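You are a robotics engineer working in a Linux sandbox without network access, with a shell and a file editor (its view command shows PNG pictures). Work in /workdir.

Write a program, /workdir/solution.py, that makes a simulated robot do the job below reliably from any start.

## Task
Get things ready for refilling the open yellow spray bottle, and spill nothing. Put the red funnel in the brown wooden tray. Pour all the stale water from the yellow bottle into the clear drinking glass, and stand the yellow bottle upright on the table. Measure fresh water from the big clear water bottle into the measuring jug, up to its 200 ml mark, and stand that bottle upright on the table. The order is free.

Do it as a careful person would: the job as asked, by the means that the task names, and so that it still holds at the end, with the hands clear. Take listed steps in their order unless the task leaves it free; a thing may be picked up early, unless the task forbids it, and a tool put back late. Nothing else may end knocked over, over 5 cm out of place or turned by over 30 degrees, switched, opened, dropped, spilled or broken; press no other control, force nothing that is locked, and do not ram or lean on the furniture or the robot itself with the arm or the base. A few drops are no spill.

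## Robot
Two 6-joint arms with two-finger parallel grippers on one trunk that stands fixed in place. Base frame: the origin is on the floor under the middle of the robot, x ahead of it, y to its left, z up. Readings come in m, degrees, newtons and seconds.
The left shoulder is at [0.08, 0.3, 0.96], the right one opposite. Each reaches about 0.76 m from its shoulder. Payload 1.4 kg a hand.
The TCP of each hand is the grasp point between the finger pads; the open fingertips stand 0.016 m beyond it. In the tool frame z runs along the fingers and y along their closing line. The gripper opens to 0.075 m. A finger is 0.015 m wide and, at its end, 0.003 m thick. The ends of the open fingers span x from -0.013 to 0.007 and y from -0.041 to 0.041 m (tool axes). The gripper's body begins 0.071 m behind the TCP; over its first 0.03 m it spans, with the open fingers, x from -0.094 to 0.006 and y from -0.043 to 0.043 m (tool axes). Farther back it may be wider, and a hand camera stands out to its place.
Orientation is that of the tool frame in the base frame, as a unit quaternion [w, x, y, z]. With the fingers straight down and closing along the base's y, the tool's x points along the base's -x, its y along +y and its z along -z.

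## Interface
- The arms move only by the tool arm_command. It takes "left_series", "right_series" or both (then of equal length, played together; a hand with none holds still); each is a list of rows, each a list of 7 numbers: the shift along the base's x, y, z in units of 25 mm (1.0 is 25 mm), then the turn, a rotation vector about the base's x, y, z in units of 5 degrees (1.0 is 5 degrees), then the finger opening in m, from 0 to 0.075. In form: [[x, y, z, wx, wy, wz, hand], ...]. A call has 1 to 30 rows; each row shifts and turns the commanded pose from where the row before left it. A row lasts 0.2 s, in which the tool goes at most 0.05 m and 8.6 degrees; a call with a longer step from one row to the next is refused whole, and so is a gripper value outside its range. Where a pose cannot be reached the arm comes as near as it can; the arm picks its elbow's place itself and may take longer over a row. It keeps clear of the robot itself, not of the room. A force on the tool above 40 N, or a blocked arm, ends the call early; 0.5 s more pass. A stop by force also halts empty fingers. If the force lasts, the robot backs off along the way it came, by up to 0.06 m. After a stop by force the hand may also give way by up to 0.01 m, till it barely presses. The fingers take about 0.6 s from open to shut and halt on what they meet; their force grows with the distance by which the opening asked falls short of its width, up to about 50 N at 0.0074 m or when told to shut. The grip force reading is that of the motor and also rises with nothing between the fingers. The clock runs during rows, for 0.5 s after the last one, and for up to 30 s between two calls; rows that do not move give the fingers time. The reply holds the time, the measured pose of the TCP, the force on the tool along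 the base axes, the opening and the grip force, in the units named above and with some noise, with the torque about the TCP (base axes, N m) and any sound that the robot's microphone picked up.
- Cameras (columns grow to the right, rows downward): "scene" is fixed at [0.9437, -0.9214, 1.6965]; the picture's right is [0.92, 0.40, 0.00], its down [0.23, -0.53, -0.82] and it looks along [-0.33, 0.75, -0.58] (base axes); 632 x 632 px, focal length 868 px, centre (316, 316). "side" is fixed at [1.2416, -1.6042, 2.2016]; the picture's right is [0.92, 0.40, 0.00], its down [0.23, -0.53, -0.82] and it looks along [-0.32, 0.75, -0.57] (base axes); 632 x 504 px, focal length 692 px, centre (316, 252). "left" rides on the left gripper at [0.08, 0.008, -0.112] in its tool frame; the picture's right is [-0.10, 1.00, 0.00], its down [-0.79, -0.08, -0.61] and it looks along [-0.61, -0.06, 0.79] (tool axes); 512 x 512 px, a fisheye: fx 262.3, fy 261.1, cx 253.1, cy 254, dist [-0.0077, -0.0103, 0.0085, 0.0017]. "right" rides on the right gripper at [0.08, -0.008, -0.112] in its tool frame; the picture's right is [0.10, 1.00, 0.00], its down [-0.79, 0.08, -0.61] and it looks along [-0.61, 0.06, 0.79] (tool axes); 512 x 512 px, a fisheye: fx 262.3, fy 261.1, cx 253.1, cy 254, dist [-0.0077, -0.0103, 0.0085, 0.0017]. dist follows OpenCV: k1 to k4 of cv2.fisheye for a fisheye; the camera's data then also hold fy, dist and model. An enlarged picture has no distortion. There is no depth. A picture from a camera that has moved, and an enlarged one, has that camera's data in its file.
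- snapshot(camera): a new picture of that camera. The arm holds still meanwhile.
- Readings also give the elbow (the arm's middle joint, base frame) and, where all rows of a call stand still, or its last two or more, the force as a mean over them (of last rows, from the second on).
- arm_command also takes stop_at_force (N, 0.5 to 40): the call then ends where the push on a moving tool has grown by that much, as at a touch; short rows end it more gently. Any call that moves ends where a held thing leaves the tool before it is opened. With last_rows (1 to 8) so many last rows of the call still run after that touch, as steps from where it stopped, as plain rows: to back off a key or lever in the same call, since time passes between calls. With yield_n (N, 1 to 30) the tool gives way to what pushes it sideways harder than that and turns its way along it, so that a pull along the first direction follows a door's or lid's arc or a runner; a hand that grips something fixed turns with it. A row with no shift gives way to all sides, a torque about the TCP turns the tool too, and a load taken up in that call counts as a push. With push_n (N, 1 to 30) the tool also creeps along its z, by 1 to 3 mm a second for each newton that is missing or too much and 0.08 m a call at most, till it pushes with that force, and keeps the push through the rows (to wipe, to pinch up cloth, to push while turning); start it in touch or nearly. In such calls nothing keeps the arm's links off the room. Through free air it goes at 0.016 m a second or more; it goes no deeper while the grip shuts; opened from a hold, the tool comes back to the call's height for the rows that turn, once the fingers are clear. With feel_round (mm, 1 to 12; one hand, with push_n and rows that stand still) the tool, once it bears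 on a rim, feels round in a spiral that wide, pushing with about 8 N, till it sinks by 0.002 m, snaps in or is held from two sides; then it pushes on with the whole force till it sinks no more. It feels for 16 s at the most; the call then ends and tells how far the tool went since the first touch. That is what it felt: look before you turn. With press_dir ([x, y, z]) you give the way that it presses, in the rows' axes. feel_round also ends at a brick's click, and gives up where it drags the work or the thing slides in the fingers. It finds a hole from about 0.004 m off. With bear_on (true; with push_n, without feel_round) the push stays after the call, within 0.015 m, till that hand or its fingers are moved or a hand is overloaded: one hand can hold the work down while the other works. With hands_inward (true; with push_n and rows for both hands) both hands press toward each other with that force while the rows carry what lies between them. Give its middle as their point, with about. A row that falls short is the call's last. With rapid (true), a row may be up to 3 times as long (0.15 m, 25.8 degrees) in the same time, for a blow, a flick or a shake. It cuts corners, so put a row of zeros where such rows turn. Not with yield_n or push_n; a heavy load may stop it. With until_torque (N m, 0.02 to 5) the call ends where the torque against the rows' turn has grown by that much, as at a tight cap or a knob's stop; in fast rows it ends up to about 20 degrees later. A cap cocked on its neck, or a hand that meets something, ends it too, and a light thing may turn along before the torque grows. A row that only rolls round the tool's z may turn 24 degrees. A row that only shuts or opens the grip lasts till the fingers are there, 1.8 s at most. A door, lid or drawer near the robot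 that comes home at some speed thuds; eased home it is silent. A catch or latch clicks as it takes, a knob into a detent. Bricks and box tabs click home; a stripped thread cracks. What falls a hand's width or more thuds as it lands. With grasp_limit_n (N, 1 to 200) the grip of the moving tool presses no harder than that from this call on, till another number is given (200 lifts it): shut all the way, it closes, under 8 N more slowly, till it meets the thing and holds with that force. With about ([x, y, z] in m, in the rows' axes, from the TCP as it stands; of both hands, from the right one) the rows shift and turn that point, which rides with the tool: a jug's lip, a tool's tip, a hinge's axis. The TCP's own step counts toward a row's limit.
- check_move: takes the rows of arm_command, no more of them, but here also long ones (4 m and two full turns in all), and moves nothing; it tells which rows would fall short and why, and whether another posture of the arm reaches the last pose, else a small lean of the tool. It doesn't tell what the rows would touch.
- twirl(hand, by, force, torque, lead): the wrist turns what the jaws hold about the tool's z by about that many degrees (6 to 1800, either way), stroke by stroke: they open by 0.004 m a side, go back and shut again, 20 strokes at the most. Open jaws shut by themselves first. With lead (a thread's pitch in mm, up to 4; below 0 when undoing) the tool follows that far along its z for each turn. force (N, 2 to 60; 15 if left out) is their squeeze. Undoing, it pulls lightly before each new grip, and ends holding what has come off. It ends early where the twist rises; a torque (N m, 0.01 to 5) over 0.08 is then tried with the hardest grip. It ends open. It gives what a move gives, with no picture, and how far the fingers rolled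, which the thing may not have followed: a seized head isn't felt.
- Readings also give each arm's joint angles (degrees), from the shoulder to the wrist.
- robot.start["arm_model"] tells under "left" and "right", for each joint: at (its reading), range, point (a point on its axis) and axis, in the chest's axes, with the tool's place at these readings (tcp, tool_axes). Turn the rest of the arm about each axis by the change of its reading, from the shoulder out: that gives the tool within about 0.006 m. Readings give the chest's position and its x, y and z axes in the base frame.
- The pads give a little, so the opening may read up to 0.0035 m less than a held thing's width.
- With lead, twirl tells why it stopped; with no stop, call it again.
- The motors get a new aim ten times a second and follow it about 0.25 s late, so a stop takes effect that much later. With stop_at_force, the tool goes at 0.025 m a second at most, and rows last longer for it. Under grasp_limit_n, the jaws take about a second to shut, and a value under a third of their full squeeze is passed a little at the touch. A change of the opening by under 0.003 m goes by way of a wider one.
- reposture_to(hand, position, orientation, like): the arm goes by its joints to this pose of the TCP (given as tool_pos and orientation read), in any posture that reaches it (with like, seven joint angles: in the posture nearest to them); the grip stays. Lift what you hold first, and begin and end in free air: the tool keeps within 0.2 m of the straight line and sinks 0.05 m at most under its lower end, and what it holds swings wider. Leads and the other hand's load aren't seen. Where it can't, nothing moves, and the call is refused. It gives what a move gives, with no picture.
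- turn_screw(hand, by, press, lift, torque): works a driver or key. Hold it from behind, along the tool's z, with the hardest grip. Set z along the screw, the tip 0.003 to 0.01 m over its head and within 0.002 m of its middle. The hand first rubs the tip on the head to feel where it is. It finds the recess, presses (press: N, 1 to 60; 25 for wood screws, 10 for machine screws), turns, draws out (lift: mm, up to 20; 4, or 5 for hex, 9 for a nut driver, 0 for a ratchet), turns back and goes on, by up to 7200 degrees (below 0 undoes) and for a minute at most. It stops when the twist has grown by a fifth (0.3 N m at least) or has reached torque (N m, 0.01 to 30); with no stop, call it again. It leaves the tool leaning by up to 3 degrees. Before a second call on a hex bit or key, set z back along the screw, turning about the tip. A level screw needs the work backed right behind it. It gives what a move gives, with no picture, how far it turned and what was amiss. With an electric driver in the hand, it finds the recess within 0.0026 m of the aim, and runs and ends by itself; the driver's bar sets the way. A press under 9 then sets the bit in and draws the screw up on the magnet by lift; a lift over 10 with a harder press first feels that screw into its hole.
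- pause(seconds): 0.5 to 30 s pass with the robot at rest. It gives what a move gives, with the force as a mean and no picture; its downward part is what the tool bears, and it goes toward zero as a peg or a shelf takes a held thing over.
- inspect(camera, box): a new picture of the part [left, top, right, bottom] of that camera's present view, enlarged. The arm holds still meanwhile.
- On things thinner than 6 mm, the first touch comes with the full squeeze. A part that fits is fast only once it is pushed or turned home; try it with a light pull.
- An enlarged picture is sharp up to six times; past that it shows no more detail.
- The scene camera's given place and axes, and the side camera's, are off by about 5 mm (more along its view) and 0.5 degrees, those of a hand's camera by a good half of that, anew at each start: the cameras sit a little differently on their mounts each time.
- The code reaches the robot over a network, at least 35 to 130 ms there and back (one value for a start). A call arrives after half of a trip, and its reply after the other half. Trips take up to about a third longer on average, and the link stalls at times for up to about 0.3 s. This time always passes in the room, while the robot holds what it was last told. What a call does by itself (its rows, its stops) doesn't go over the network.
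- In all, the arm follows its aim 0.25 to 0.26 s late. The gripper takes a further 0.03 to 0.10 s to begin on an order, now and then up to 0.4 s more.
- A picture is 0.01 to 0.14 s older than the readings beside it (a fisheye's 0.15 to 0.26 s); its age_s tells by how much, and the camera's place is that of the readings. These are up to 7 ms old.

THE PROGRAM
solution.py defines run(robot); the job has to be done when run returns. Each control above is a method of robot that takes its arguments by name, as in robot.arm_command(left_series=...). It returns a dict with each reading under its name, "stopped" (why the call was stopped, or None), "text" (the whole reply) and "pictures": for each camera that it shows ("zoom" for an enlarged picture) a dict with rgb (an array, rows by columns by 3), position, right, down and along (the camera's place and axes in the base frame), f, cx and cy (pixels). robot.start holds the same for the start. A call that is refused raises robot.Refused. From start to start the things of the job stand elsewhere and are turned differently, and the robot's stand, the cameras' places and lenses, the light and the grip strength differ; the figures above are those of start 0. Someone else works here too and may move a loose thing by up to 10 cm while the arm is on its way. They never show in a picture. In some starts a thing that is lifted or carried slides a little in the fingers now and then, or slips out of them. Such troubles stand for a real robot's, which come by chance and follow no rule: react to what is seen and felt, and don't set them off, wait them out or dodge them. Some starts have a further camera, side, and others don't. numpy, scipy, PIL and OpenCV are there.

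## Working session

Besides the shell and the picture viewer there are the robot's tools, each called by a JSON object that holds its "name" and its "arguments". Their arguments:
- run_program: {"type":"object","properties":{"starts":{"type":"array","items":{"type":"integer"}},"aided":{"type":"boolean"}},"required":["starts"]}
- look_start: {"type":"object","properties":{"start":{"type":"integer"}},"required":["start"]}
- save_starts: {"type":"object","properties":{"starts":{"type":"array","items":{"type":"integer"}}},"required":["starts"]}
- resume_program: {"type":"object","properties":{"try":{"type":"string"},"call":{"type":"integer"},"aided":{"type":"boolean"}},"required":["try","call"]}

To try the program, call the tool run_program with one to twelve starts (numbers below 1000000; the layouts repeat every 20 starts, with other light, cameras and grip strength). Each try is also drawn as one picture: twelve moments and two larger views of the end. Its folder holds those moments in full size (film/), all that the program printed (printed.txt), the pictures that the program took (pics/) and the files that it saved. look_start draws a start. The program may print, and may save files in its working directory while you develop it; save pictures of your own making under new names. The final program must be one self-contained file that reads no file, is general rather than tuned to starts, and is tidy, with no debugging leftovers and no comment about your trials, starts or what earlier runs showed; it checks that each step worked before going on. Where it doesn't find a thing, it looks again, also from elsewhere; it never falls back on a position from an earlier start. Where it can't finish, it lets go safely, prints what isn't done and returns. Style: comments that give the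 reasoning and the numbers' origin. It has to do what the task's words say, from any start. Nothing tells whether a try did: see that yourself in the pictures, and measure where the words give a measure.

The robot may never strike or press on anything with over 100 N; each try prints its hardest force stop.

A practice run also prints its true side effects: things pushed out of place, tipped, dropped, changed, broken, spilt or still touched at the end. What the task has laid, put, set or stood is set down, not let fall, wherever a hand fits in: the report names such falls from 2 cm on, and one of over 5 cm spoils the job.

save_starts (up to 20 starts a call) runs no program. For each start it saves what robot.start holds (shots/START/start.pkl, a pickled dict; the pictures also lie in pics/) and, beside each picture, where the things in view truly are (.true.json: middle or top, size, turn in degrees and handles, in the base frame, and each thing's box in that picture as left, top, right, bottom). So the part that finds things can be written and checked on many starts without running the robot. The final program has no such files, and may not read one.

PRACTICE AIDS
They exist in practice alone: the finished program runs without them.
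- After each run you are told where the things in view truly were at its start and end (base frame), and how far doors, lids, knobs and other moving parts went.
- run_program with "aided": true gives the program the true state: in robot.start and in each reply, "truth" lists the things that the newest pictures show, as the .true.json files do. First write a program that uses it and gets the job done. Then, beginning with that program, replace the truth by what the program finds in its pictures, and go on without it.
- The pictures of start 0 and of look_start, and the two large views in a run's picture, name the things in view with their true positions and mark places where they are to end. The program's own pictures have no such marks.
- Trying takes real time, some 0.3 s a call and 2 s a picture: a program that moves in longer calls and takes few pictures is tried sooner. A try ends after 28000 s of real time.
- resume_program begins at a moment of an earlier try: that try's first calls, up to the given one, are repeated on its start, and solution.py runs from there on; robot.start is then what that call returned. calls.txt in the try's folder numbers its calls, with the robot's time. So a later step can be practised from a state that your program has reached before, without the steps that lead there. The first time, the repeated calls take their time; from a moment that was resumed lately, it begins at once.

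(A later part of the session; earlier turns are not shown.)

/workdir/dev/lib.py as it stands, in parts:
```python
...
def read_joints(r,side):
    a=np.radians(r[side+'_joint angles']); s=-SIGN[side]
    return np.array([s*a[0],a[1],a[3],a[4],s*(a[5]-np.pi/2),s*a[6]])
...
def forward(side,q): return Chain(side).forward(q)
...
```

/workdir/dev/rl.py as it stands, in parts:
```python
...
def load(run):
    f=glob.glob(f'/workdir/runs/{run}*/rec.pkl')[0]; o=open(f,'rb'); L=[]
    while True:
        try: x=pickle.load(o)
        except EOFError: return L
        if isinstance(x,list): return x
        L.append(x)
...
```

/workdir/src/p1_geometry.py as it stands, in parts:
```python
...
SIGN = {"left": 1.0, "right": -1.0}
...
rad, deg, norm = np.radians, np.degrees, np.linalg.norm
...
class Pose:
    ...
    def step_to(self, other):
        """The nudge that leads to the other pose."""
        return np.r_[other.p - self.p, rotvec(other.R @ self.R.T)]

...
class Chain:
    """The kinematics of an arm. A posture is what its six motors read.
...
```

```bash
cd /workdir; head -12 runs/013_start7/printed.txt | cut -c1-140; cd dev; export OMP_NUM_THREADS=1; python - <<'E'
from rl import *
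np.set_printoptions(precision=1,suppress=True,linewidth=200)
c=Chain('left')
# lag at the end of calls that were not stopped, largest first
out=[]
for run in ['010_start0','010_start1','010_start2','011_start0','011_start3','011_start4','011_start6','011_start7','011_start8']:
    L=load(run)
    for i,e in enumerate(L[:-1]):
        for h in SIGN:
            if h+'_series' in e['kw'] and not (run=='011_start7' and i>269):
                q=read_joints(e['reply'],h); t=L[i+1]['state']['arms'][h]['told']; c=Chain(h); d=c.forward(q).step_to(c.forward(t))
                out.append((run,i,np.abs(deg(t-q)).max(),norm(d[:3])*1e3,deg(norm(d[3:])),deg(t-q),e['reply']['stopped'] and 'STOP',len(e['kw'][h+'_series']),e['tag'][:6],norm(e['reply'][h+'_ft_force'])))
for k in (2,3,4):
    print('by',k)
    for o in sorted(out,key=lambda o:-o[k])[:7]: print('  %s %d %.1f %.0f %.1f'%o[:5],*o[5:9],'%.1f'%o[9])
E
```

```text
same 5 1 t 268.5 [-42.5  25.  124.  -51.9 -10.2 -76.8] lag [-0.2 -1.  -0.8 -6.8  0.7 -4. ] None
up 10 1 t 271.7 [-51.6  23.6 114.5 -31.5  -6.3 -59.1] lag [ -0.4  -3.6  -2.5 -10.5   1.3  -5.9] stopped in row 11 
   repost t 272.5 [-51.7  22.7 114.2 -35.7  -6.  -61.3] lag [-0.3 -2.7 -2.2 -6.3  1.  -3.7] None
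down 4 0 t 273.9 [-51.9  22.5 114.  -34.4  -5.9 -61.6] lag [-0.1 -2.5 -2.  -4.6  0.9 -3.4] None
lift 12 0 t 277.3 [-52.   23.2 114.5 -34.3  -6.2 -58.5] lag [  0.   -3.2  -2.5 -12.7   1.2  -6.5] stopped in row 12 
   repost t 278.1 [-52.   22.6 114.  -40.5  -5.9 -61.3] lag [ 0.  -2.6 -2.  -6.5  0.9 -3.7] None
down 4 0 t 279.5 [-51.9  22.4 113.8 -33.7  -5.5 -61.6] lag [-0.1 -2.4 -1.8 -5.3  0.5 -3.4] None
lift 12 3 t 283.5 [-52.   23.1 114.4 -34.3  -6.  -58.4] lag [  0.   -3.1  -2.4 -12.7   1.   -6.6] stopped in row 15 
   repost t 284.3 [-51.8  22.7 114.2 -40.6  -5.5 -61.5] lag [-0.2 -2.7 -2.2 -6.4  0.5 -3.5] None
down 4 0 t 285.8 [-51.8  22.4 114.  -34.1  -5.6 -61.7] lag [-0.2 -2.4 -2.  -4.9  0.6 -3.3] None
lift 4 1 t 287.8 [-51.9  23.3 114.7 -34.7  -5.9 -58.5] lag [ -0.1  -3.3  -2.7 -12.3   0.9  -6.5] stopped in row 5 (
   repost t 288.6 [-51.8  22.8 114.2 -40.8  -5.7 -61.3] lag [-0.2 -2.8 -2.2 -6.2  0.7 -3.7] None
by 2
  010_start0 55 8.1 92 15.0 [ 1.8  4.2  1.9  8.1 -0.6  0.8] STOP 5 take f 2.4
  011_start3 259 7.2 52 11.4 [-0.1 -1.1 -1.2 -7.2  0.8 -3.8] None 6 pour l 1.7
  011_start3 260 7.1 50 10.8 [-0.  -1.  -1.2 -7.1  0.3 -3.4] None 6 pour l 1.6
  010_start1 304 7.0 45 9.9 [-0.1 -0.8 -0.6 -7.   0.6 -3.8] None 6 pour l 2.3
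  011_start3 258 7.0 51 11.3 [-0.1 -1.  -1.2 -7.   0.4 -4. ] None 6 pour l 1.6
  011_start7 269 7.0 54 11.1 [-0.1 -1.1 -1.4 -7.   0.6 -4.1] None 6 pour l 4.2
  010_start1 305 6.7 46 9.8 [-0.2 -0.9 -0.7 -6.7  0.7 -3.9] None 6 pour l 2.3
by 3
  010_start0 55 8.1 92 15.0 [ 1.8  4.2  1.9  8.1 -0.6  0.8] STOP 5 take f 2.4
  010_start0 53 5.5 76 10.7 [ 1.8  4.3  1.   5.5  1.7 -0.5] None 2 take f 11.3
  010_start0 54 4.4 75 10.1 [ 1.8  4.   1.7  4.4  1.9 -0.5] None 5 take f 12.6
  011_start8 244 5.4 74 10.4 [ 0.  -2.7 -2.4 -5.4  0.2 -0.1] None 5 take b 6.6
  011_start4 234 4.4 70 9.8 [-0.  -3.2 -2.2 -4.4 -0.2  0.4] None 5 take b 7.3
  011_start7 253 5.2 68 9.9 [-0.3 -2.9 -1.8 -5.2 -0.1 -0.2] None 5 take b 10.0
  010_start0 52 3.5 65 8.6 [ 1.6  3.5  1.7  3.4  1.3 -0.2] None 2 take f 9.5
by 4
  010_start0 55 8.1 92 15.0 [ 1.8  4.2  1.9  8.1 -0.6  0.8] STOP 5 take f 2.4
  011_start3 257 6.4 57 11.7 [ 0.2 -2.2 -1.  -6.4  0.7 -3.6] None 3 pour l 5.3
  011_start3 295 6.6 61 11.5 [ 0.  -1.9 -1.7 -6.6  0.3 -3. ] None 5 trickl 4.4
  011_start3 274 6.3 60 11.5 [-0.1 -1.7 -2.  -6.3  0.2 -3.3] None 5 trickl 5.4
  011_start3 259 7.2 52 11.4 [-0.1 -1.1 -1.2 -7.2  0.8 -3.8] None 6 pour l 1.7
  011_start3 298 6.6 60 11.4 [ 0.1 -1.9 -1.6 -6.6  0.4 -2.8] None 5 trickl 5.7
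  011_start3 280 6.5 60 11.4 [ 0.1 -1.7 -1.9 -6.5  0.4 -3. ] None 5 trickl 5.6
```

```bash
cd /workdir; ls; wc -l src/*; cat dev/build.sh; cat src/p1_geometry.py
```

```text
__pycache__
bak_src_0701
bak_src_0730
dev
pics
runs
shots
solution.py
src
start0
view
  324 src/p1_geometry.py
  217 src/p2_room.py
  143 src/p3_plans.py
  220 src/p4_vision.py
  158 src/p5_arm.py
  233 src/p6_eyes.py
   93 src/p7_gauge.py
  315 src/p8_job.py
 1703 total
#!/bin/bash
# build.sh [rec.py [experiment.py ...]]: the program, followed by these development files
cd /workdir/dev
cat ../src/p[0-9]_*.py "$@" > ../solution.py
python -m py_compile ../solution.py
import copy
import itertools
from types import SimpleNamespace

import cv2
import numpy as np
from scipy.linalg import block_diag
from scipy.spatial import ConvexHull
from scipy.spatial.transform import Rotation

# ---------------------------------------------------------------------------
# Geometry. Lengths are metres, except in the tables of shapes (millimetres).
# ---------------------------------------------------------------------------

UP = np.array([0.0, 0.0, 1.0])
TABLE = 0.75  # height of the table top above the floor
SIGN = {"left": 1.0, "right": -1.0}
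OTHER = {"left": "right", "right": "left"}
OPEN = 0.075
rad, deg, norm = np.radians, np.degrees, np.linalg.norm


def unit(v):
    return v / (norm(v, axis=-1, keepdims=True) + 1e-12)


def turn(rotation_vector):
    return Rotation.from_rotvec(rotation_vector).as_matrix()


def rotvec(R):
    return Rotation.from_matrix(R).as_rotvec()


def inverse(R):
    return np.swapaxes(R, -1, -2)


def about(axis, angle):
    """Rotation matrices about coordinate axis 0, 1 or 2."""
    angle = np.asarray(angle, float)
    R = np.zeros(angle.shape + (3, 3))
    i, j = (axis + 1) % 3, (axis + 2) % 3
    R[..., axis, axis] = 1
    R[..., i, i] = R[..., j, j] = np.cos(angle)
    R[..., j, i] = np.sin(angle)
    R[..., i, j] = -np.sin(angle)
    return R


def heading(azimuth):
    return about(2, azimuth)[..., 0]


def combinations(*values):
    """Every combination of the values, as one flat array for each argument."""
    return [a.ravel() for a in np.meshgrid(*values, indexing="ij")]


class Pose:
    """A place p and an orientation R; both may be stacks of many."""

    def __init__(self, p, R=np.eye(3)):
        self.p, self.R = np.array(p, float), np.array(R, float)

    def __matmul__(self, other):
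        return Pose(self.p + (self.R @ other.p[..., None])[..., 0], self.R @ other.R)

    def __getitem__(self, index):
        return Pose(self.p[index], self.R[index])

    def inv(self):
        return Pose(-(inverse(self.R) @ self.p[..., None])[..., 0], inverse(self.R))

    def shifted(self, shift):
        return Pose(self.p + shift, self.R)

    def carry(self, points):
        return self.p[..., None, :] + points @ inverse(self.R)

    def nudge(self, step):
        self.p, self.R = self.p + step[:3], turn(step[3:]) @ self.R

    def step_to(self, other):
        """The nudge that leads to the other pose."""
        return np.r_[other.p - self.p, rotvec(other.R @ self.R.T)]

    def put(self, pose):
        self.p, self.R = pose.p.copy(), pose.R.copy()

    def tilt(self):
        return np.arccos(np.clip(self.R[..., 2, 2], -1, 1))


# The arm, from robot.start["arm_model"]. The joints are: turn, shoulder, elbow,
# wrist pitch, wrist yaw and roll; at zero the arm points straight up.
SHOULDER = np.array([0.02, 0, 0])
UPPER_ARM = np.array([0, 0, 0.264])
FOREARM = np.array([-0.06, 0, 0.245])
WRIST = np.array([0, 0, 0.074])
TOOL = np.array([0.044, 0, 0.1663])
BASE = {side: np.array([0.06, 0.3 * sign, 0.96]) for side, sign in SIGN.items()}
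# The joints' ranges, drawn in where the arm would be straight (elbow 14), the
# wrist singular (yaw 90) or the hand behind the robot.
LOW = rad([-125, -80, 20, -88, -86, -118])
HIGH = rad([125, 118, 175, 88, 86, 118])


class Chain:
    """The kinematics of an arm. A posture is what its six motors read.

    errors holds what is wrong with the model: the zeros of the six joints, and a shift and a turn of the base.
    """

    def __init__(self, side, errors=np.zeros(12)):
        self.side, self.errors = side, errors

    @property
    def base(self):
        return Pose(BASE[self.side] + self.errors[6:9], turn(self.errors[9:]))

    def links(self, posture):
        """Poses of the upper arm, the forearm, the wrist, the yaw link and the tool."""
        q, base = posture + self.errors[:6], self.base
        turned = base.R @ about(2, q[..., 0])
        upper, fore, wrist = (turned @ about(1, q[..., 1:k].sum(-1)) for k in (2, 3, 4))
        yawed = wrist @ about(0, q[..., 4])
        rolled = yawed @ about(2, q[..., 5])
        steps = [turned @ SHOULDER, upper @ UPPER_ARM, fore @ FOREARM, wrist @ WRIST, rolled @ TOOL]
        return [Pose(p, R) for p, R in zip(base.p + np.cumsum(steps, 0), (upper, fore, wrist, yawed, rolled))]

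    def forward(self, posture):
        return self.links(posture)[-1]

    def solve(self, tool):
        """Postures for tool poses, elbow up; NaN where out of reach."""
        tool = self.base.inv() @ tool
        w = tool.p - tool.R @ TOOL
        azimuth = np.arctan2(w[..., 1], w[..., 0])
        R = about(2, -azimuth) @ tool.R
        pitch = (np.arctan2(R[..., 0, 2], R[..., 2, 2]) + 0.5) % (2 * np.pi) - 0.5
        yaw = np.arcsin(np.clip(-R[..., 1, 2], -1, 1))
        roll = np.arctan2(R[..., 1, 0], R[..., 1, 1])
        out = np.hypot(w[..., 0], w[..., 1]) - SHOULDER[0] - WRIST[2] * np.sin(pitch)
        up = w[..., 2] - WRIST[2] * np.cos(pitch)
        a, b = norm(UPPER_ARM), norm(FOREARM)
        cos = (out**2 + up**2 - a * a - b * b) / (2 * a * b)
        bend = np.where(np.abs(cos) <= 1, np.arccos(np.clip(cos, -1, 1)), np.nan)
        shoulder = np.arctan2(out, up) - np.arctan2(b * np.sin(bend), a + b * np.cos(bend))
        elbow = bend + np.arctan2(-FOREARM[0], FOREARM[2])
        return np.stack([azimuth, shoulder, elbow, pitch - shoulder - elbow, yaw, roll], -1) - self.errors[:6]

    def slopes(self, posture, part):
        """How a part that rides on the tool shifts and turns with each of the errors."""
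        pose = self.forward(posture) @ part
        return np.transpose([pose.step_to(Chain(self.side, self.errors + small).forward(posture) @ part) / 1e-5
                             for small in 1e-5 * np.eye(12)])


def leeway(q):
    """How far the joints are from the ends of their ranges, in radians."""
    return np.nan_to_num(np.minimum(q - LOW, HIGH - q).min(-1), nan=-1)


def pointing(azimuth, dip):
    """Tool orientation with the fingers toward azimuth, dipped under the level."""
    return about(2, azimuth) @ about(1, np.pi / 2 + dip)


# ---------------------------------------------------------------------------
# The shapes of the things, measured from enlarged pictures of them.
# ---------------------------------------------------------------------------

EDGE, RIDGE = 0, 1  # an outline shows as a step in colour, a clear rim as a bright line


def facing(points, tangents, eye, outward):
    """Normals of a curve that lie across the line of sight."""
    n = unit(np.cross(tangents, points - eye))
    return n * np.sign((n * outward).sum(-1, keepdims=True) + 1e-12)


def circle(z, r, eye, gap):
    spokes = heading(np.linspace(-np.pi, np.pi, max(12, int(2 * np.pi * r / gap)), endpoint=False))
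    points = spokes * r + UP * z
    return points, facing(points, np.cross(UP, spokes), eye, spokes)


def segment(a, b, eye, outward, gap):
    n = int(norm(b - a) / gap) + 1
    points = a + (b - a) * ((np.arange(n) + 0.5) / n)[:, None]
    return points, facing(points, b - a, eye, outward)


class Lathe:
    """A body of revolution, given as (height, radius) pairs."""

    def __init__(self, profile, rim=False):
        self.z, self.r = np.array(profile, float).T / 1000
        self.height, self.rim = self.z[-1], rim

    def radius(self, z):
        return np.interp(z, self.z, self.r)

    def outline(self, eye, gap):
        """Points of the silhouette seen from eye, their normals and their kinds."""
        away, azimuth = np.hypot(eye[0], eye[1]) + 1e-9, np.arctan2(eye[1], eye[0])
        lean = np.arctan2(-np.diff(self.r), np.diff(self.z))
        length = np.append(0, np.cumsum(np.hypot(np.diff(self.r), np.diff(self.z))))
        s = np.arange(gap / 2, length[-1], gap)
        z, r, a = np.interp(s, length, self.z), np.interp(s, length, self.r), lean[np.searchsorted(length, s) - 1]
        cos = (r - np.tan(a) * (eye[2] - z)) / away  # where the line of sight grazes the wall
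        k = np.abs(cos) < 1
        parts = [(z[k], r[k], sign * np.arccos(cos[k]), a[k]) for sign in (1, -1)]
        bounds = np.r_[-np.pi / 2, lean, np.pi / 2]
        for z, r, below, above in zip(self.z, self.r, bounds[:-1], bounds[1:]):  # and its corners
            if above > below:
                psi = np.linspace(-np.pi, np.pi, max(12, int(2 * np.pi * r / gap)), endpoint=False)
                a = np.arctan((r - away * np.cos(psi)) / (eye[2] - z + 1e-9))
                k = (a > below) & (a < above)
                parts.append((np.full(k.sum(), z), np.full(k.sum(), r), psi[k], a[k]))
        z, r, psi, a = (column[:, None] for column in np.concatenate(parts, 1))
        spokes = heading(psi[:, 0] + azimuth)
        points, normals = spokes * r + UP * z, spokes * np.cos(a) + UP * np.sin(a)
        levels, sight = np.linspace(0, self.height, 40), points - eye
        passing = eye[:2] + sight[:, None, :2] * ((levels - eye[2]) / (sight[:, 2:] + 1e-9))[..., None]
        k = (norm(passing, axis=-1) > self.radius(levels) - 0.0005).all(1)  # not hidden by the body
        pieces = [(points[k], normals[k], EDGE)]
        if self.rim:
            pieces.append((*circle(self.height - 0.001, self.r[-1] - 0.0012, eye, gap), RIDGE))
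        return pieces

    def balls(self):
        """Spheres (x, y, z, radius) that fill it: a row along the axis and a ring at the foot."""
        z = np.linspace(0.75 * self.r.max(), self.height - self.r[-1] / 2, int(self.height / 0.022))
        ring = heading(rad(np.arange(0, 360, 60))) * (self.radius(0.012) - 0.014) + UP * 0.014
        return np.vstack([np.c_[0 * z, 0 * z, z, self.radius(z)], np.c_[ring, np.full(6, 0.015)]])


class Jug(Lathe):
    """The rim bulges by 12 mm to a spout; the handle is a flat rod, 11 by 18 mm, across from it."""

    def outline(self, eye, gap):
        (points, normals, _), (rim, across, _) = super().outline(eye, gap)
        from_spout = np.abs(np.arctan2(rim[:, 1], -rim[:, 0]))
        rim = rim + unit(rim * [1, 1, 0]) * 0.012 * np.exp(-(from_spout[:, None] / rad(20)) ** 1.6)
        round_part = (points[:, 2] < 0.11) | (points[:, 0] > -0.045)
        pieces = [(points[round_part], normals[round_part], EDGE), (rim, across, RIDGE)]
        side = unit(np.cross(UP, eye - (0.094, 0, 0)))
        for out in (side, -side):
            edge = out * norm(side * (0.0055, 0.009, 0))
            pieces.append((*segment(edge + (0.093, 0, 0.035), edge + (0.095, 0, 0.115), eye, out, gap), EDGE))
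        return pieces


class Hull:
    """A convex body, given as boxes (x range, y range, heights) that it wraps."""

    def __init__(self, *boxes):
        self.corners = np.array([c for box in boxes for c in itertools.product(*box)], float) / 1000
        self.hull, self.height = ConvexHull(self.corners), self.corners[:, 2].max()

    def outline(self, eye, gap):
        front = self.hull.equations @ np.append(eye, 1) > 0
        pieces = []
        for face, k in itertools.product(np.flatnonzero(front), range(3)):
            if not front[self.hull.neighbors[face, k]]:
                a, b = self.corners[np.delete(self.hull.simplices[face], k)]
                pieces.append((*segment(a, b, eye, a - self.corners.mean(0), 2 * gap), EDGE))
        return pieces


class Fingers:
    """The two edges of each open finger that its hand's camera sees, in the tool frame."""

    EDGES = np.array([[(-9.1, 37.3, 10), (-34.3, 37.3, -28)], [(3.5, 42.1, 8), (11.3, 47.3, -36)]]) / 1000

    def outline(self, eye, gap):
        pieces = []
        for mirror, (a, b) in itertools.product(((1, 1, 1), (1, -1, 1)), self.EDGES):
            outward = ((a + b) / 2 - self.EDGES.mean((0, 1))) * mirror
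            pieces.append((*segment(a * mirror, b * mirror, eye, outward, gap / 2), EDGE))
        return pieces


SHAPES = {
    "fingers": Fingers(),
    "funnel": Lathe([(0, 40), (2, 39), (4, 36.8), (10, 35), (16, 32), (22, 28), (28, 22.3), (33, 16.2),
                     (37, 10.7), (41, 7.3), (50, 6), (63.5, 4.6)]),
    "yellow bottle": Lathe([(0, 29), (3, 34.5), (8, 38.5), (16, 40.3), (28, 39.8), (45, 37.8), (70, 33.5),
                            (100, 27.3), (118, 23), (128, 19.5), (134, 15), (138, 12.3), (154, 12.3)]),
    "big bottle": Lathe([(0, 25), (4, 31), (12, 36.3), (25, 39), (135, 39), (155, 38.2), (170, 36.8),
                         (180, 34.9), (190, 33.7), (200, 34.4), (212, 36.1), (228, 37.8), (245, 37.4),
                         (260, 34.2), (275, 27.5), (286, 20.4), (294, 14), (316, 12.5)]),
    "glass": Lathe([(0, 35), (92, 39.5)], rim=True),
    "jug": Jug([(0, 49.7), (145, 60)], rim=True),
    "tray": Hull([(-158, 158), (-107, 107), [0]], [(-159, 159), (-110, 110), [46]], [(-160, 160), (-45, 45), [62]]),
    "beam": Hull([(-77.6, 162.5), (-432, 432), (794, 857)]),  # the robot's own cross beam
}
TRAY_FLOOR = 0.009
TRAY_INSIDE = np.array([0.144, 0.094])  # half length and half width


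class Thing(Pose):
    """A shape in a pose: the origin is the middle of its foot, a jug's handle is along x."""

    def __init__(self, name, p, R=np.eye(3)):
        super().__init__(p, R)
        self.name, self.shape = name, SHAPES[name]

    def at(self, pose):
        moved = copy.copy(self)
        moved.put(pose)
        return moved

    def balls(self):
        balls = self.shape.balls()
        return self.carry(balls[:, :3]), balls[:, 3]

    def contour(self, eye, gap=0.005):
        pieces = self.shape.outline((eye - self.p) @ self.R, gap)
        points, normals = (np.vstack([piece[k] for piece in pieces]) for k in (0, 1))
        kinds = np.concatenate([np.full(len(piece[0]), piece[2]) for piece in pieces])
        return self.carry(points), normals @ self.R.T, kinds
```

```bash
cd /workdir; cat src/p2_room.py src/p3_plans.py
```

```text
# ---------------------------------------------------------------------------
# Keeping clear: the arms as spheres (x, y, z, radius), the room as posts and boxes.
# ---------------------------------------------------------------------------


def row(a, b, count, radius):
    return [(*p, radius) for p in np.linspace(a, b, count)]


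UPPER_BALLS = np.array(row((0, 0, 30), (0, 0, 264), 6, 43)) / 1000
FORE_BALLS = np.array([(-25, 0, 0, 46)] + row((-60, 0, 40), (-60, 0, 205), 5, 42)) / 1000
WRIST_BALLS = np.array([(0, -12, 0, 42), (0, 12, 0, 42), (0, -15, 30, 33), (0, 15, 30, 33), (-60, 0, 70, 46)]) / 1000
PALM_BALLS = np.array(row((-44, 0, -170), (-44, 0, -115), 3, 32)
                      + [(x, y, -92, 24) for x in (-15, -72) for y in (-24, 24)]
                      + row((12, 0, -122), (60, 0, -122), 3, 12) + [(88, 0, -124, 19)]) / 1000  # with the camera
FINGER_BALLS = np.array([(0, 2, 10, 7), (0, 4, -4, 9), (0, 6, -21, 12), (1, 8, -41, 14), (2, 10, -62, 15),
                         (-12, 3, -5, 8), (-22, 5, -22, 12), (-34, 7, -40, 14), (-25, 9, -60, 16),
                         (-52, 8, -61, 16), (-78, 4, -75, 16)]) / 1000
# Where the parts lie in the list that body() makes.
UPPER, FORE, HAND, CAMERA, FINGERS, LOAD = (slice(0, 6), slice(6, 17), slice(17, 50), slice(24, 28),
                                            slice(28, 50), slice(50, None))

# Posts (x, y, radius, height) that hold each thing, in its own frame.
POSTS = {
    "funnel": [(0, 0, 45, 15), (0, 0, 32, 32), (0, 0, 12, 64)],
    "yellow bottle": [(0, 0, 41, 65), (0, 0, 34, 100), (0, 0, 27, 130), (0, 0, 14, 154)],
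    "big bottle": [(0, 0, 39, 265), (0, 0, 30, 290), (0, 0, 15, 316)],
    "glass": [(0, 0, 40, 92)],
    "jug": [(0, 0, 60, 145), (-57, 0, 17, 145), (70, 0, 13, 137), (90, 0, 12, 135)],
}
TRAY_WALLS = [((0, sign * 0.102, 0), (0.16, 0.008, 0.052)) for sign in (1, -1)] + \
             [((sign * 0.152, 0, 0), (0.008, 0.11, 0.062)) for sign in (1, -1)]
CLUTTER = 0.04  # whatever else lies on the table is lower than this
CELL = 0.01  # of the map of the table, which begins at MAP_CORNER
MAP_CORNER, MAP_SIZE = np.array([0.0, -0.7]), (100, 150)


def body(arm, q, opening=OPEN, load=None):
    """Centres and radii of the spheres of an arm, and of the thing that it holds."""
    finger = FINGER_BALLS + [0, opening / 2, 0, 0]
    hand = [PALM_BALLS, finger, finger * [1, -1, 1, 1]]
    if load is not None:
        hand.append(np.column_stack(load.balls()))
    upper, fore, wrist, _, tool = arm.links(q)
    parts = ((upper, UPPER_BALLS), (fore, FORE_BALLS), (wrist, WRIST_BALLS), (tool, np.vstack(hand)))
    centres = np.concatenate([link.carry(balls[:, :3]) for link, balls in parts], -2)
    return centres.astype(np.float32), np.concatenate([balls[:, 3] for _, balls in parts]).astype(np.float32)


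def from_posts(points, posts):
    x, y, radius, top = np.float32(posts).T
    beside = np.sqrt((points[..., :1] - x) ** 2 + (points[..., 1:2] - y) ** 2) - radius
    return np.sqrt((np.maximum(beside, 0) ** 2 + np.maximum(points[..., 2:] - top, 0) ** 2).min(-1))


def from_box(points, centre, half):
    return norm(np.maximum(np.abs(points - np.float32(centre)) - np.float32(half), 0), axis=-1)


def between(a, a_radii, b, b_radii):
    """For each sphere of a, the gap to the nearest sphere of b."""
    squares = (a * a).sum(-1)[..., None] + (b * b).sum(-1)[..., None, :] - 2 * a @ inverse(b)
    return (np.sqrt(np.maximum(squares, 0)) - b_radii).min(-1) - a_radii


def joined(parts):
    """Several sets of spheres as one."""
    return np.vstack([np.zeros((0, 3)), *(part[0] for part in parts)]), np.hstack([[], *(part[1] for part in parts)])


def in_sight(eye, points, centres, radii):
    """Which points are not hidden from the eye by the spheres."""
    centres, sight = centres - eye, points - eye
    along = unit(sight) @ centres.T
    nearest = np.clip(along, 0, norm(sight, axis=-1, keepdims=True))
    return ((centres**2).sum(-1) - 2 * nearest * along + nearest**2 > radii**2).all(-1)


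def posts_of(thing):
    if thing.tilt() > rad(15):  # it has fallen over
        centres, radii = thing.balls()
        return np.c_[centres[:, :2], radii, centres[:, 2] + radii]
    posts = np.array(POSTS[thing.name]) / 1000
    centres = thing.carry(posts[:, :3] * [1, 1, 0])
    return np.c_[centres[:, :2], posts[:, 2], thing.p[2] + posts[:, 3]]


class Room:
    """What is known to stand about, and how near a posture comes to it."""

    def __init__(self):
        self.things = {}  # those that stand free, by name
        self.missing = set()  # the names of those that are not where they were last seen
        self.arms = {}  # the spheres of each arm as it stands
        self.wall = None  # (normal, offset) of the wall behind the table
        self.open_table = np.ones(MAP_SIZE, np.float32)  # each cell's distance from clutter

    def copy(self):
        other = copy.copy(self)
        other.things, other.arms = dict(self.things), dict(self.arms)
        return other

    def standing(self):
        return [thing for name, thing in self.things.items() if name not in self.missing]

    def gap(self, arm, q, opening=OPEN, load=None, landing=False):
        """The least gap of each posture; negative where it touches or can't be taken.

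        A landing load and the fingers that hold it may come near the table.
        """
        q = np.asarray(q)
        flat = q.reshape(-1, 6)
        gaps = np.full(len(flat), -1.0)
        possible = np.flatnonzero(leeway(flat) > rad(1))
        for start in range(0, len(possible), 1000):
            some = possible[start:start + 1000]
            gaps[some] = self._gap(arm, flat[some], opening, load, landing)
        return gaps.reshape(q.shape[:-1])

    def _gap(self, arm, q, opening, load, landing):
        c, r = body(arm, q, opening, load)
        cell = np.clip(((c[..., :2] - MAP_CORNER) / CELL).astype(int), 0, np.subtract(MAP_SIZE, 1))
        height = c[..., 2] - TABLE
        d = np.minimum(height, np.hypot(self.open_table[cell[..., 0], cell[..., 1]], np.maximum(height - CLUTTER, 0)))
        if landing:
            d[:, LOAD] = d[:, FINGERS] = 1
        d = np.minimum(d, from_box(c, (0.0425, 0, 0.825), (0.12, 0.432, 0.032)))  # the beam
        d = np.minimum(d, from_posts(c, [(-0.04, 0, 0.035, 2)]))  # the mast on it
        for name, thing in self.things.items():
            if name == "tray":
                inside = np.float32((c - thing.p) @ thing.R)
                d = np.minimum(d, np.min([from_box(inside, *wall) for wall in TRAY_WALLS], 0))
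            elif load is None or name != load.name:
                d = np.minimum(d, from_posts(c, posts_of(thing)))
        if self.wall is not None:  # tall things stand along the wall, up to 0.11 m out and 0.22 m high
            d = np.minimum(d, self.wall[1] - c @ self.wall[0] - np.interp(height, (0.24, 0.32), (0.11, 0.03)))
        d = (d - r).min(1)
        # The robot keeps clear of itself by its own model, so these need no further margin.
        own = [between(c[:, 12:], r[12:], c[:, :4], r[:4]),
               between(c[:, CAMERA], r[CAMERA], c[:, FORE], r[FORE]),
               from_posts(c[:, 12:], [(*BASE[arm.side][:2], 0.045, 1.0)]) - r[12:]]
        d = np.minimum(d, np.hstack(own).min(1) + 0.015)
        if load is not None:
            d = np.minimum(d, between(c[:, LOAD], r[LOAD], c[:, :17], r[:17]).min(1))
        if OTHER[arm.side] in self.arms:
            d = np.minimum(d, between(c, r, *self.arms[OTHER[arm.side]]).min(1) - 0.01)
        # The rows are tool poses; they name one posture only with the wrist in front of the shoulder.
        wrist = arm.links(q)[3].p - arm.base.p
        ahead = (wrist * heading(q[:, 0])).sum(-1) > 0.08
        return np.where(ahead & (q[:, 1:4].sum(1) > 0), d, -1)


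TRAVEL = np.array([0.45, 0.45, 0.4, 0.3, 0.22, 0.16])  # how far a radian of each joint moves the hand


def travel(a, b):
    return norm((b - a) * TRAVEL, axis=-1)


def route(room, arm, start, goal, opening=OPEN, load=None, most_tilt=np.pi):
    """Postures that lead from start to goal in straight lines of the joints, or None.

    The margin grows with the way from either end, up to the widest for which a way is found.
    """
    ends = room.gap(arm, [start, goal], opening, load)
    rng = np.random.default_rng(0)

    def free(a, b):
        """The free part of the line from a to b, and whether that is all of it."""
        q = np.linspace(a, b, int(travel(a, b) / 0.012) + 2)
        need = np.minimum(ends[0] + 0.15 * travel(q, start), ends[1] + 0.15 * travel(q, goal)) - 0.003
        good = room.gap(arm, q, opening, load) >= np.minimum(need, margin)
        if load is not None:
            good &= (arm.forward(q) @ load).tilt() <= most_tilt
        return q[:len(q) if good.all() else good.argmin()], good.all()

    def grow(tree, aim):
        nearest = int(travel(np.array([q for q, _ in tree]), aim).argmin())
        q, arrived = free(tree[nearest][0], aim)
        if len(q) > 1:
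            tree.append((q[-1] if arrived else q[max(1, 3 * len(q) // 4 - 1)], nearest))
        return len(q) > 1, arrived

    def branch(tree):
        index = len(tree) - 1
        while index >= 0:
            q, index = tree[index]
            yield q

    def shorten(path):
        for _ in range(50):
            if len(path) > 2:
                i, j = sorted(rng.choice(len(path) - 1, 2, replace=False))
                a = path[i] + (path[i + 1] - path[i]) * rng.random() ** 2
                b = path[j + 1] + (path[j] - path[j + 1]) * rng.random() ** 2
                if free(a, b)[1]:
                    path = path[:i + 1] + [a, b] + path[j + 1:]
        kept, i = [start], 0
        while i < len(path) - 1:
            i = next(j for j in range(len(path) - 1, i, -1) if j == i + 1 or free(path[i], path[j])[1])
            kept.append(path[i])
        return kept

    if ends[1] <= 0:
        return None
    for margin, attempts in ((0.05, 150), (0.035, 300), (0.022, 600), (0.012, 1200)):
        if free(start, goal)[1]:
            return [start, goal]
        trees = [(start, -1)], [(goal, -1)]
        for attempt in range(attempts):  # two trees that grow toward each other (RRT-connect)
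            one, two = trees[attempt % 2], trees[1 - attempt % 2]
            aim = start + (goal - start) * rng.uniform(-0.1, 1.1) + rng.normal(size=6) * rng.uniform(0.15, 0.8)
            if grow(one, np.clip(aim, LOW + 0.1, HIGH - 0.1))[0] and grow(two, one[-1][0])[1]:
                return shorten(list(branch(trees[0]))[::-1] + list(branch(trees[1]))[1:])
    return None


# ---------------------------------------------------------------------------
# Plans: how to take a thing so that it can also be poured or put down.
# ---------------------------------------------------------------------------

# height: of the grip on the thing; seat: where that point of its axis lies in the tool frame;
# dips: of the fingers under the level; standoff: the length of the straight way in.
GRIPS = {
    "funnel": SimpleNamespace(height=0.053, seat=(-0.002, 0, 0.004), dips=(25, 30, 35, 40, 50, 60, 75),
                              standoff=0.06, opening=0.05, width=0.0146, rise=0.06),
    # Low enough on the cone, and flat enough, for the mouth to stand clear of the fingers.
    "yellow bottle": SimpleNamespace(height=0.095, seat=(-0.004, 0, -0.004), dips=(15, 20, 25, 30),
                                     standoff=0.075, opening=OPEN, width=0.06, rise=0.06),
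    # Only its waist fits between the jaws, and only with the fingers nearly level.
    "big bottle": SimpleNamespace(height=0.191, seat=(-0.005, 0, -0.008), dips=(0, 8, 16, 24),
                                  standoff=0.08, opening=OPEN, width=0.062, rise=0.06),
}
# tilts: from before the water reaches the lip to the most that is needed; above: the lip's
# height over the rim at those tilts; short: how far the lip stays short of the middle.
POURS = {
    "yellow bottle": SimpleNamespace(into="glass", tilts=rad([65, 80, 95, 108, 120, 130]), short=0.012,
                                     above=[0.085, 0.06, 0.042, 0.032, 0.025, 0.022]),
    "big bottle": SimpleNamespace(into="jug", tilts=rad([55, 68, 80, 89, 98]), short=0.015,
                                  above=[0.13, 0.085, 0.056, 0.046, 0.04]),
}
# Parked, a hand is above all things, hides none from the room's cameras, and overlooks the table itself.
PARK = {side: rad([12 * sign, -36, 98, 67, 5 * sign, 45 * sign]) for side, sign in SIGN.items()}
AZIMUTHS = rad(np.arange(-180, 180, 7.5))


def merit(gaps, q):
    """How good paths are (last axis: along the path): wide gaps, and joints far from their ends.

    The readings are off by up to 15 mm and 6 degrees, so more than twice that gains nothing.
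    """
    gap, spare = gaps.min(-1), deg(leeway(q).min(-1))
    value = -np.exp(-gap / 0.012) - 0.6 * np.exp(-spare / 4)
    return np.where((gap > 0.006) & (spare > 2.5), value, -np.inf)


def in_hand(name, dip):
    """The pose of a thing in the tool frame when it is gripped with that dip."""
    grip, R = GRIPS[name], pointing(0, dip).T
    return Thing(name, grip.seat - R @ UP * grip.height, R)


def way_in(name, tool):
    """The direction in which the hand comes: level onto a bottle, along the fingers onto the funnel."""
    return tool.R[..., 2] if name == "funnel" else unit(tool.R[..., 2] * [1, 1, 0])


def landings(room, arm, load, places, turns):
    """Rate standing the load on each place, turned by each angle; the same as picking it up there."""
    grip = GRIPS[load.name]
    tool = Pose(places, turns) @ load.inv()
    steps = np.linspace(0, 1, 4)[:, None]
    tools = Pose(tool.p[:, None], tool.R[:, None])
    back = arm.solve(tools.shifted(-way_in(load.name, tool)[:, None] * steps * grip.standoff))
    up = arm.solve(tools.shifted(UP * steps * grip.rise))
    q = np.concatenate([back, up], 1)
    gaps = np.full(q.shape[:2], -1.0)
    k = leeway(q).min(1) > 0
    rest = room.copy()
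    rest.things.pop(load.name, None)
    gaps[k] = np.hstack([rest.gap(arm, back[k], grip.opening),
                         rest.gap(arm, up[k], grip.width, load, landing=True)])
    return merit(gaps, q), q


def pour_path(load, receiver, azimuth, spin, extra, tilts):
    """Tool poses that tip the load toward azimuth with its lip over the receiver."""
    pour, shape = POURS[load.name], load.shape
    azimuth, spin, extra = (np.asarray(a)[..., None] for a in (azimuth, spin, extra))
    height = receiver.shape.height + np.interp(tilts, pour.tilts, pour.above) + extra
    lip = receiver.p + UP * height[..., None] - heading(azimuth) * pour.short
    R = about(2, azimuth) @ about(1, tilts)
    return Pose(lip - R @ [shape.r[-1], 0, shape.height], R @ about(2, spin)) @ load.inv()


def pours(room, arm, load):
    """The ways to pour with the load as it is held, best first."""
    pour, grip = POURS[load.name], GRIPS[load.name]
    azimuth, spin, extra = combinations(AZIMUTHS, AZIMUTHS, (0, 0.015, 0.03))
    tools = pour_path(load, room.things[pour.into], azimuth, spin, extra, pour.tilts)
    q = arm.solve(tools)
    # Weight that twists about the closing line is held by friction alone, across it by the pads' shape.
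    lever = np.cross((tools @ load).R[..., 2], UP)
    twist = np.abs((lever * tools.R[..., 1]).sum(-1)).max(-1)
    k = np.flatnonzero((leeway(q).min(1) > rad(2.5)) & (np.abs(np.diff(q, axis=1)).max((1, 2)) < 0.7))
    value = merit(room.gap(arm, q[k], grip.width, load), q[k]) - 4 * extra[k]
    value -= (0.8 if load.name == "big bottle" else 0.15) * twist[k] ** 2
    order = np.argsort(-value)[:np.isfinite(value).sum()]
    return [SimpleNamespace(value=value[i], q=q[k[i]], style=(azimuth[k[i]], spin[k[i]], extra[k[i]])) for i in order[:300]]


def best_places(value, q, places, turns):
    order = np.argsort(-value)[:np.isfinite(value).sum()]
    return [SimpleNamespace(value=value[i], q=q[i], pose=Pose(places[i], turns[i])) for i in order[:300]]


def table_places(room, arm, load, home):
    """The ways to stand the load on the table, best first: where it stood, and turned as it was."""
    away, toward, twist = combinations((0, 0.03, 0.07, 0.12), AZIMUTHS[::4], rad([0, -15, 15, -40, 40]))
    places, turns = home.p + heading(toward) * away[:, None], about(2, twist) @ home.R
    value, q = landings(room, arm, load, places, turns)
    return best_places(np.where((away > 0) | (toward == toward[0]), value - 8 * away - np.abs(twist), -np.inf), q, places, turns)


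def tray_places(room, arm, load, home=None):
    """The ways to put the load down in the tray, best first."""
    tray = room.things["tray"]
    reach = TRAY_INSIDE - load.shape.r.max() - 0.016
    x, y, azimuth, lean = combinations(np.linspace(-1, 1, 7) * reach[0], np.linspace(-1, 1, 4) * reach[1],
                                       AZIMUTHS[12:37], rad([0, 10, 20]))
    # Leaning the load lets a steep grip reach farther; its low edge then lands first.
    z = TRAY_FLOOR + load.shape.r.max() * np.sin(lean)
    places = tray.carry(np.c_[x, y, z])
    turns = about(2, azimuth) @ about(1, -lean)
    value, q = landings(room, arm, load, places, turns)
    return best_places(value - 1.2 * lean, q, places, turns)


def plans(room, arms, name):
    """The ways to take a thing and use it, best first."""
    found = []
    for arm, dip in itertools.product(arms.values(), rad(GRIPS[name].dips)):
        free = room.copy()
        free.arms = {side: body(each, PARK[side]) for side, each in arms.items()}
        load = in_hand(name, dip)
        value, q = landings(free, arm, load, np.tile(room.things[name].p, (len(AZIMUTHS), 1)), about(2, AZIMUTHS))
        if not np.isfinite(value).any():
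            continue
        uses = pours(free, arm, load) if name in POURS else tray_places(free, arm, load)
        if not uses:
            continue
        begins = np.array([use.q[0] for use in uses])
        for i in np.flatnonzero(np.isfinite(value)):
            total = value[i] + np.array([use.value for use in uses]) - 0.15 * travel(q[i, -1], begins)
            found.append(SimpleNamespace(value=total.max() - 0.15 * dip * (name in POURS) - 0.05 * abs(q[i, 0, 4]),
                                         arm=arm, load=load, azimuth=AZIMUTHS[i], dip=dip, q=q[i],
                                         use=uses[total.argmax()]))
    return sorted(found, key=lambda plan: -plan.value)
```

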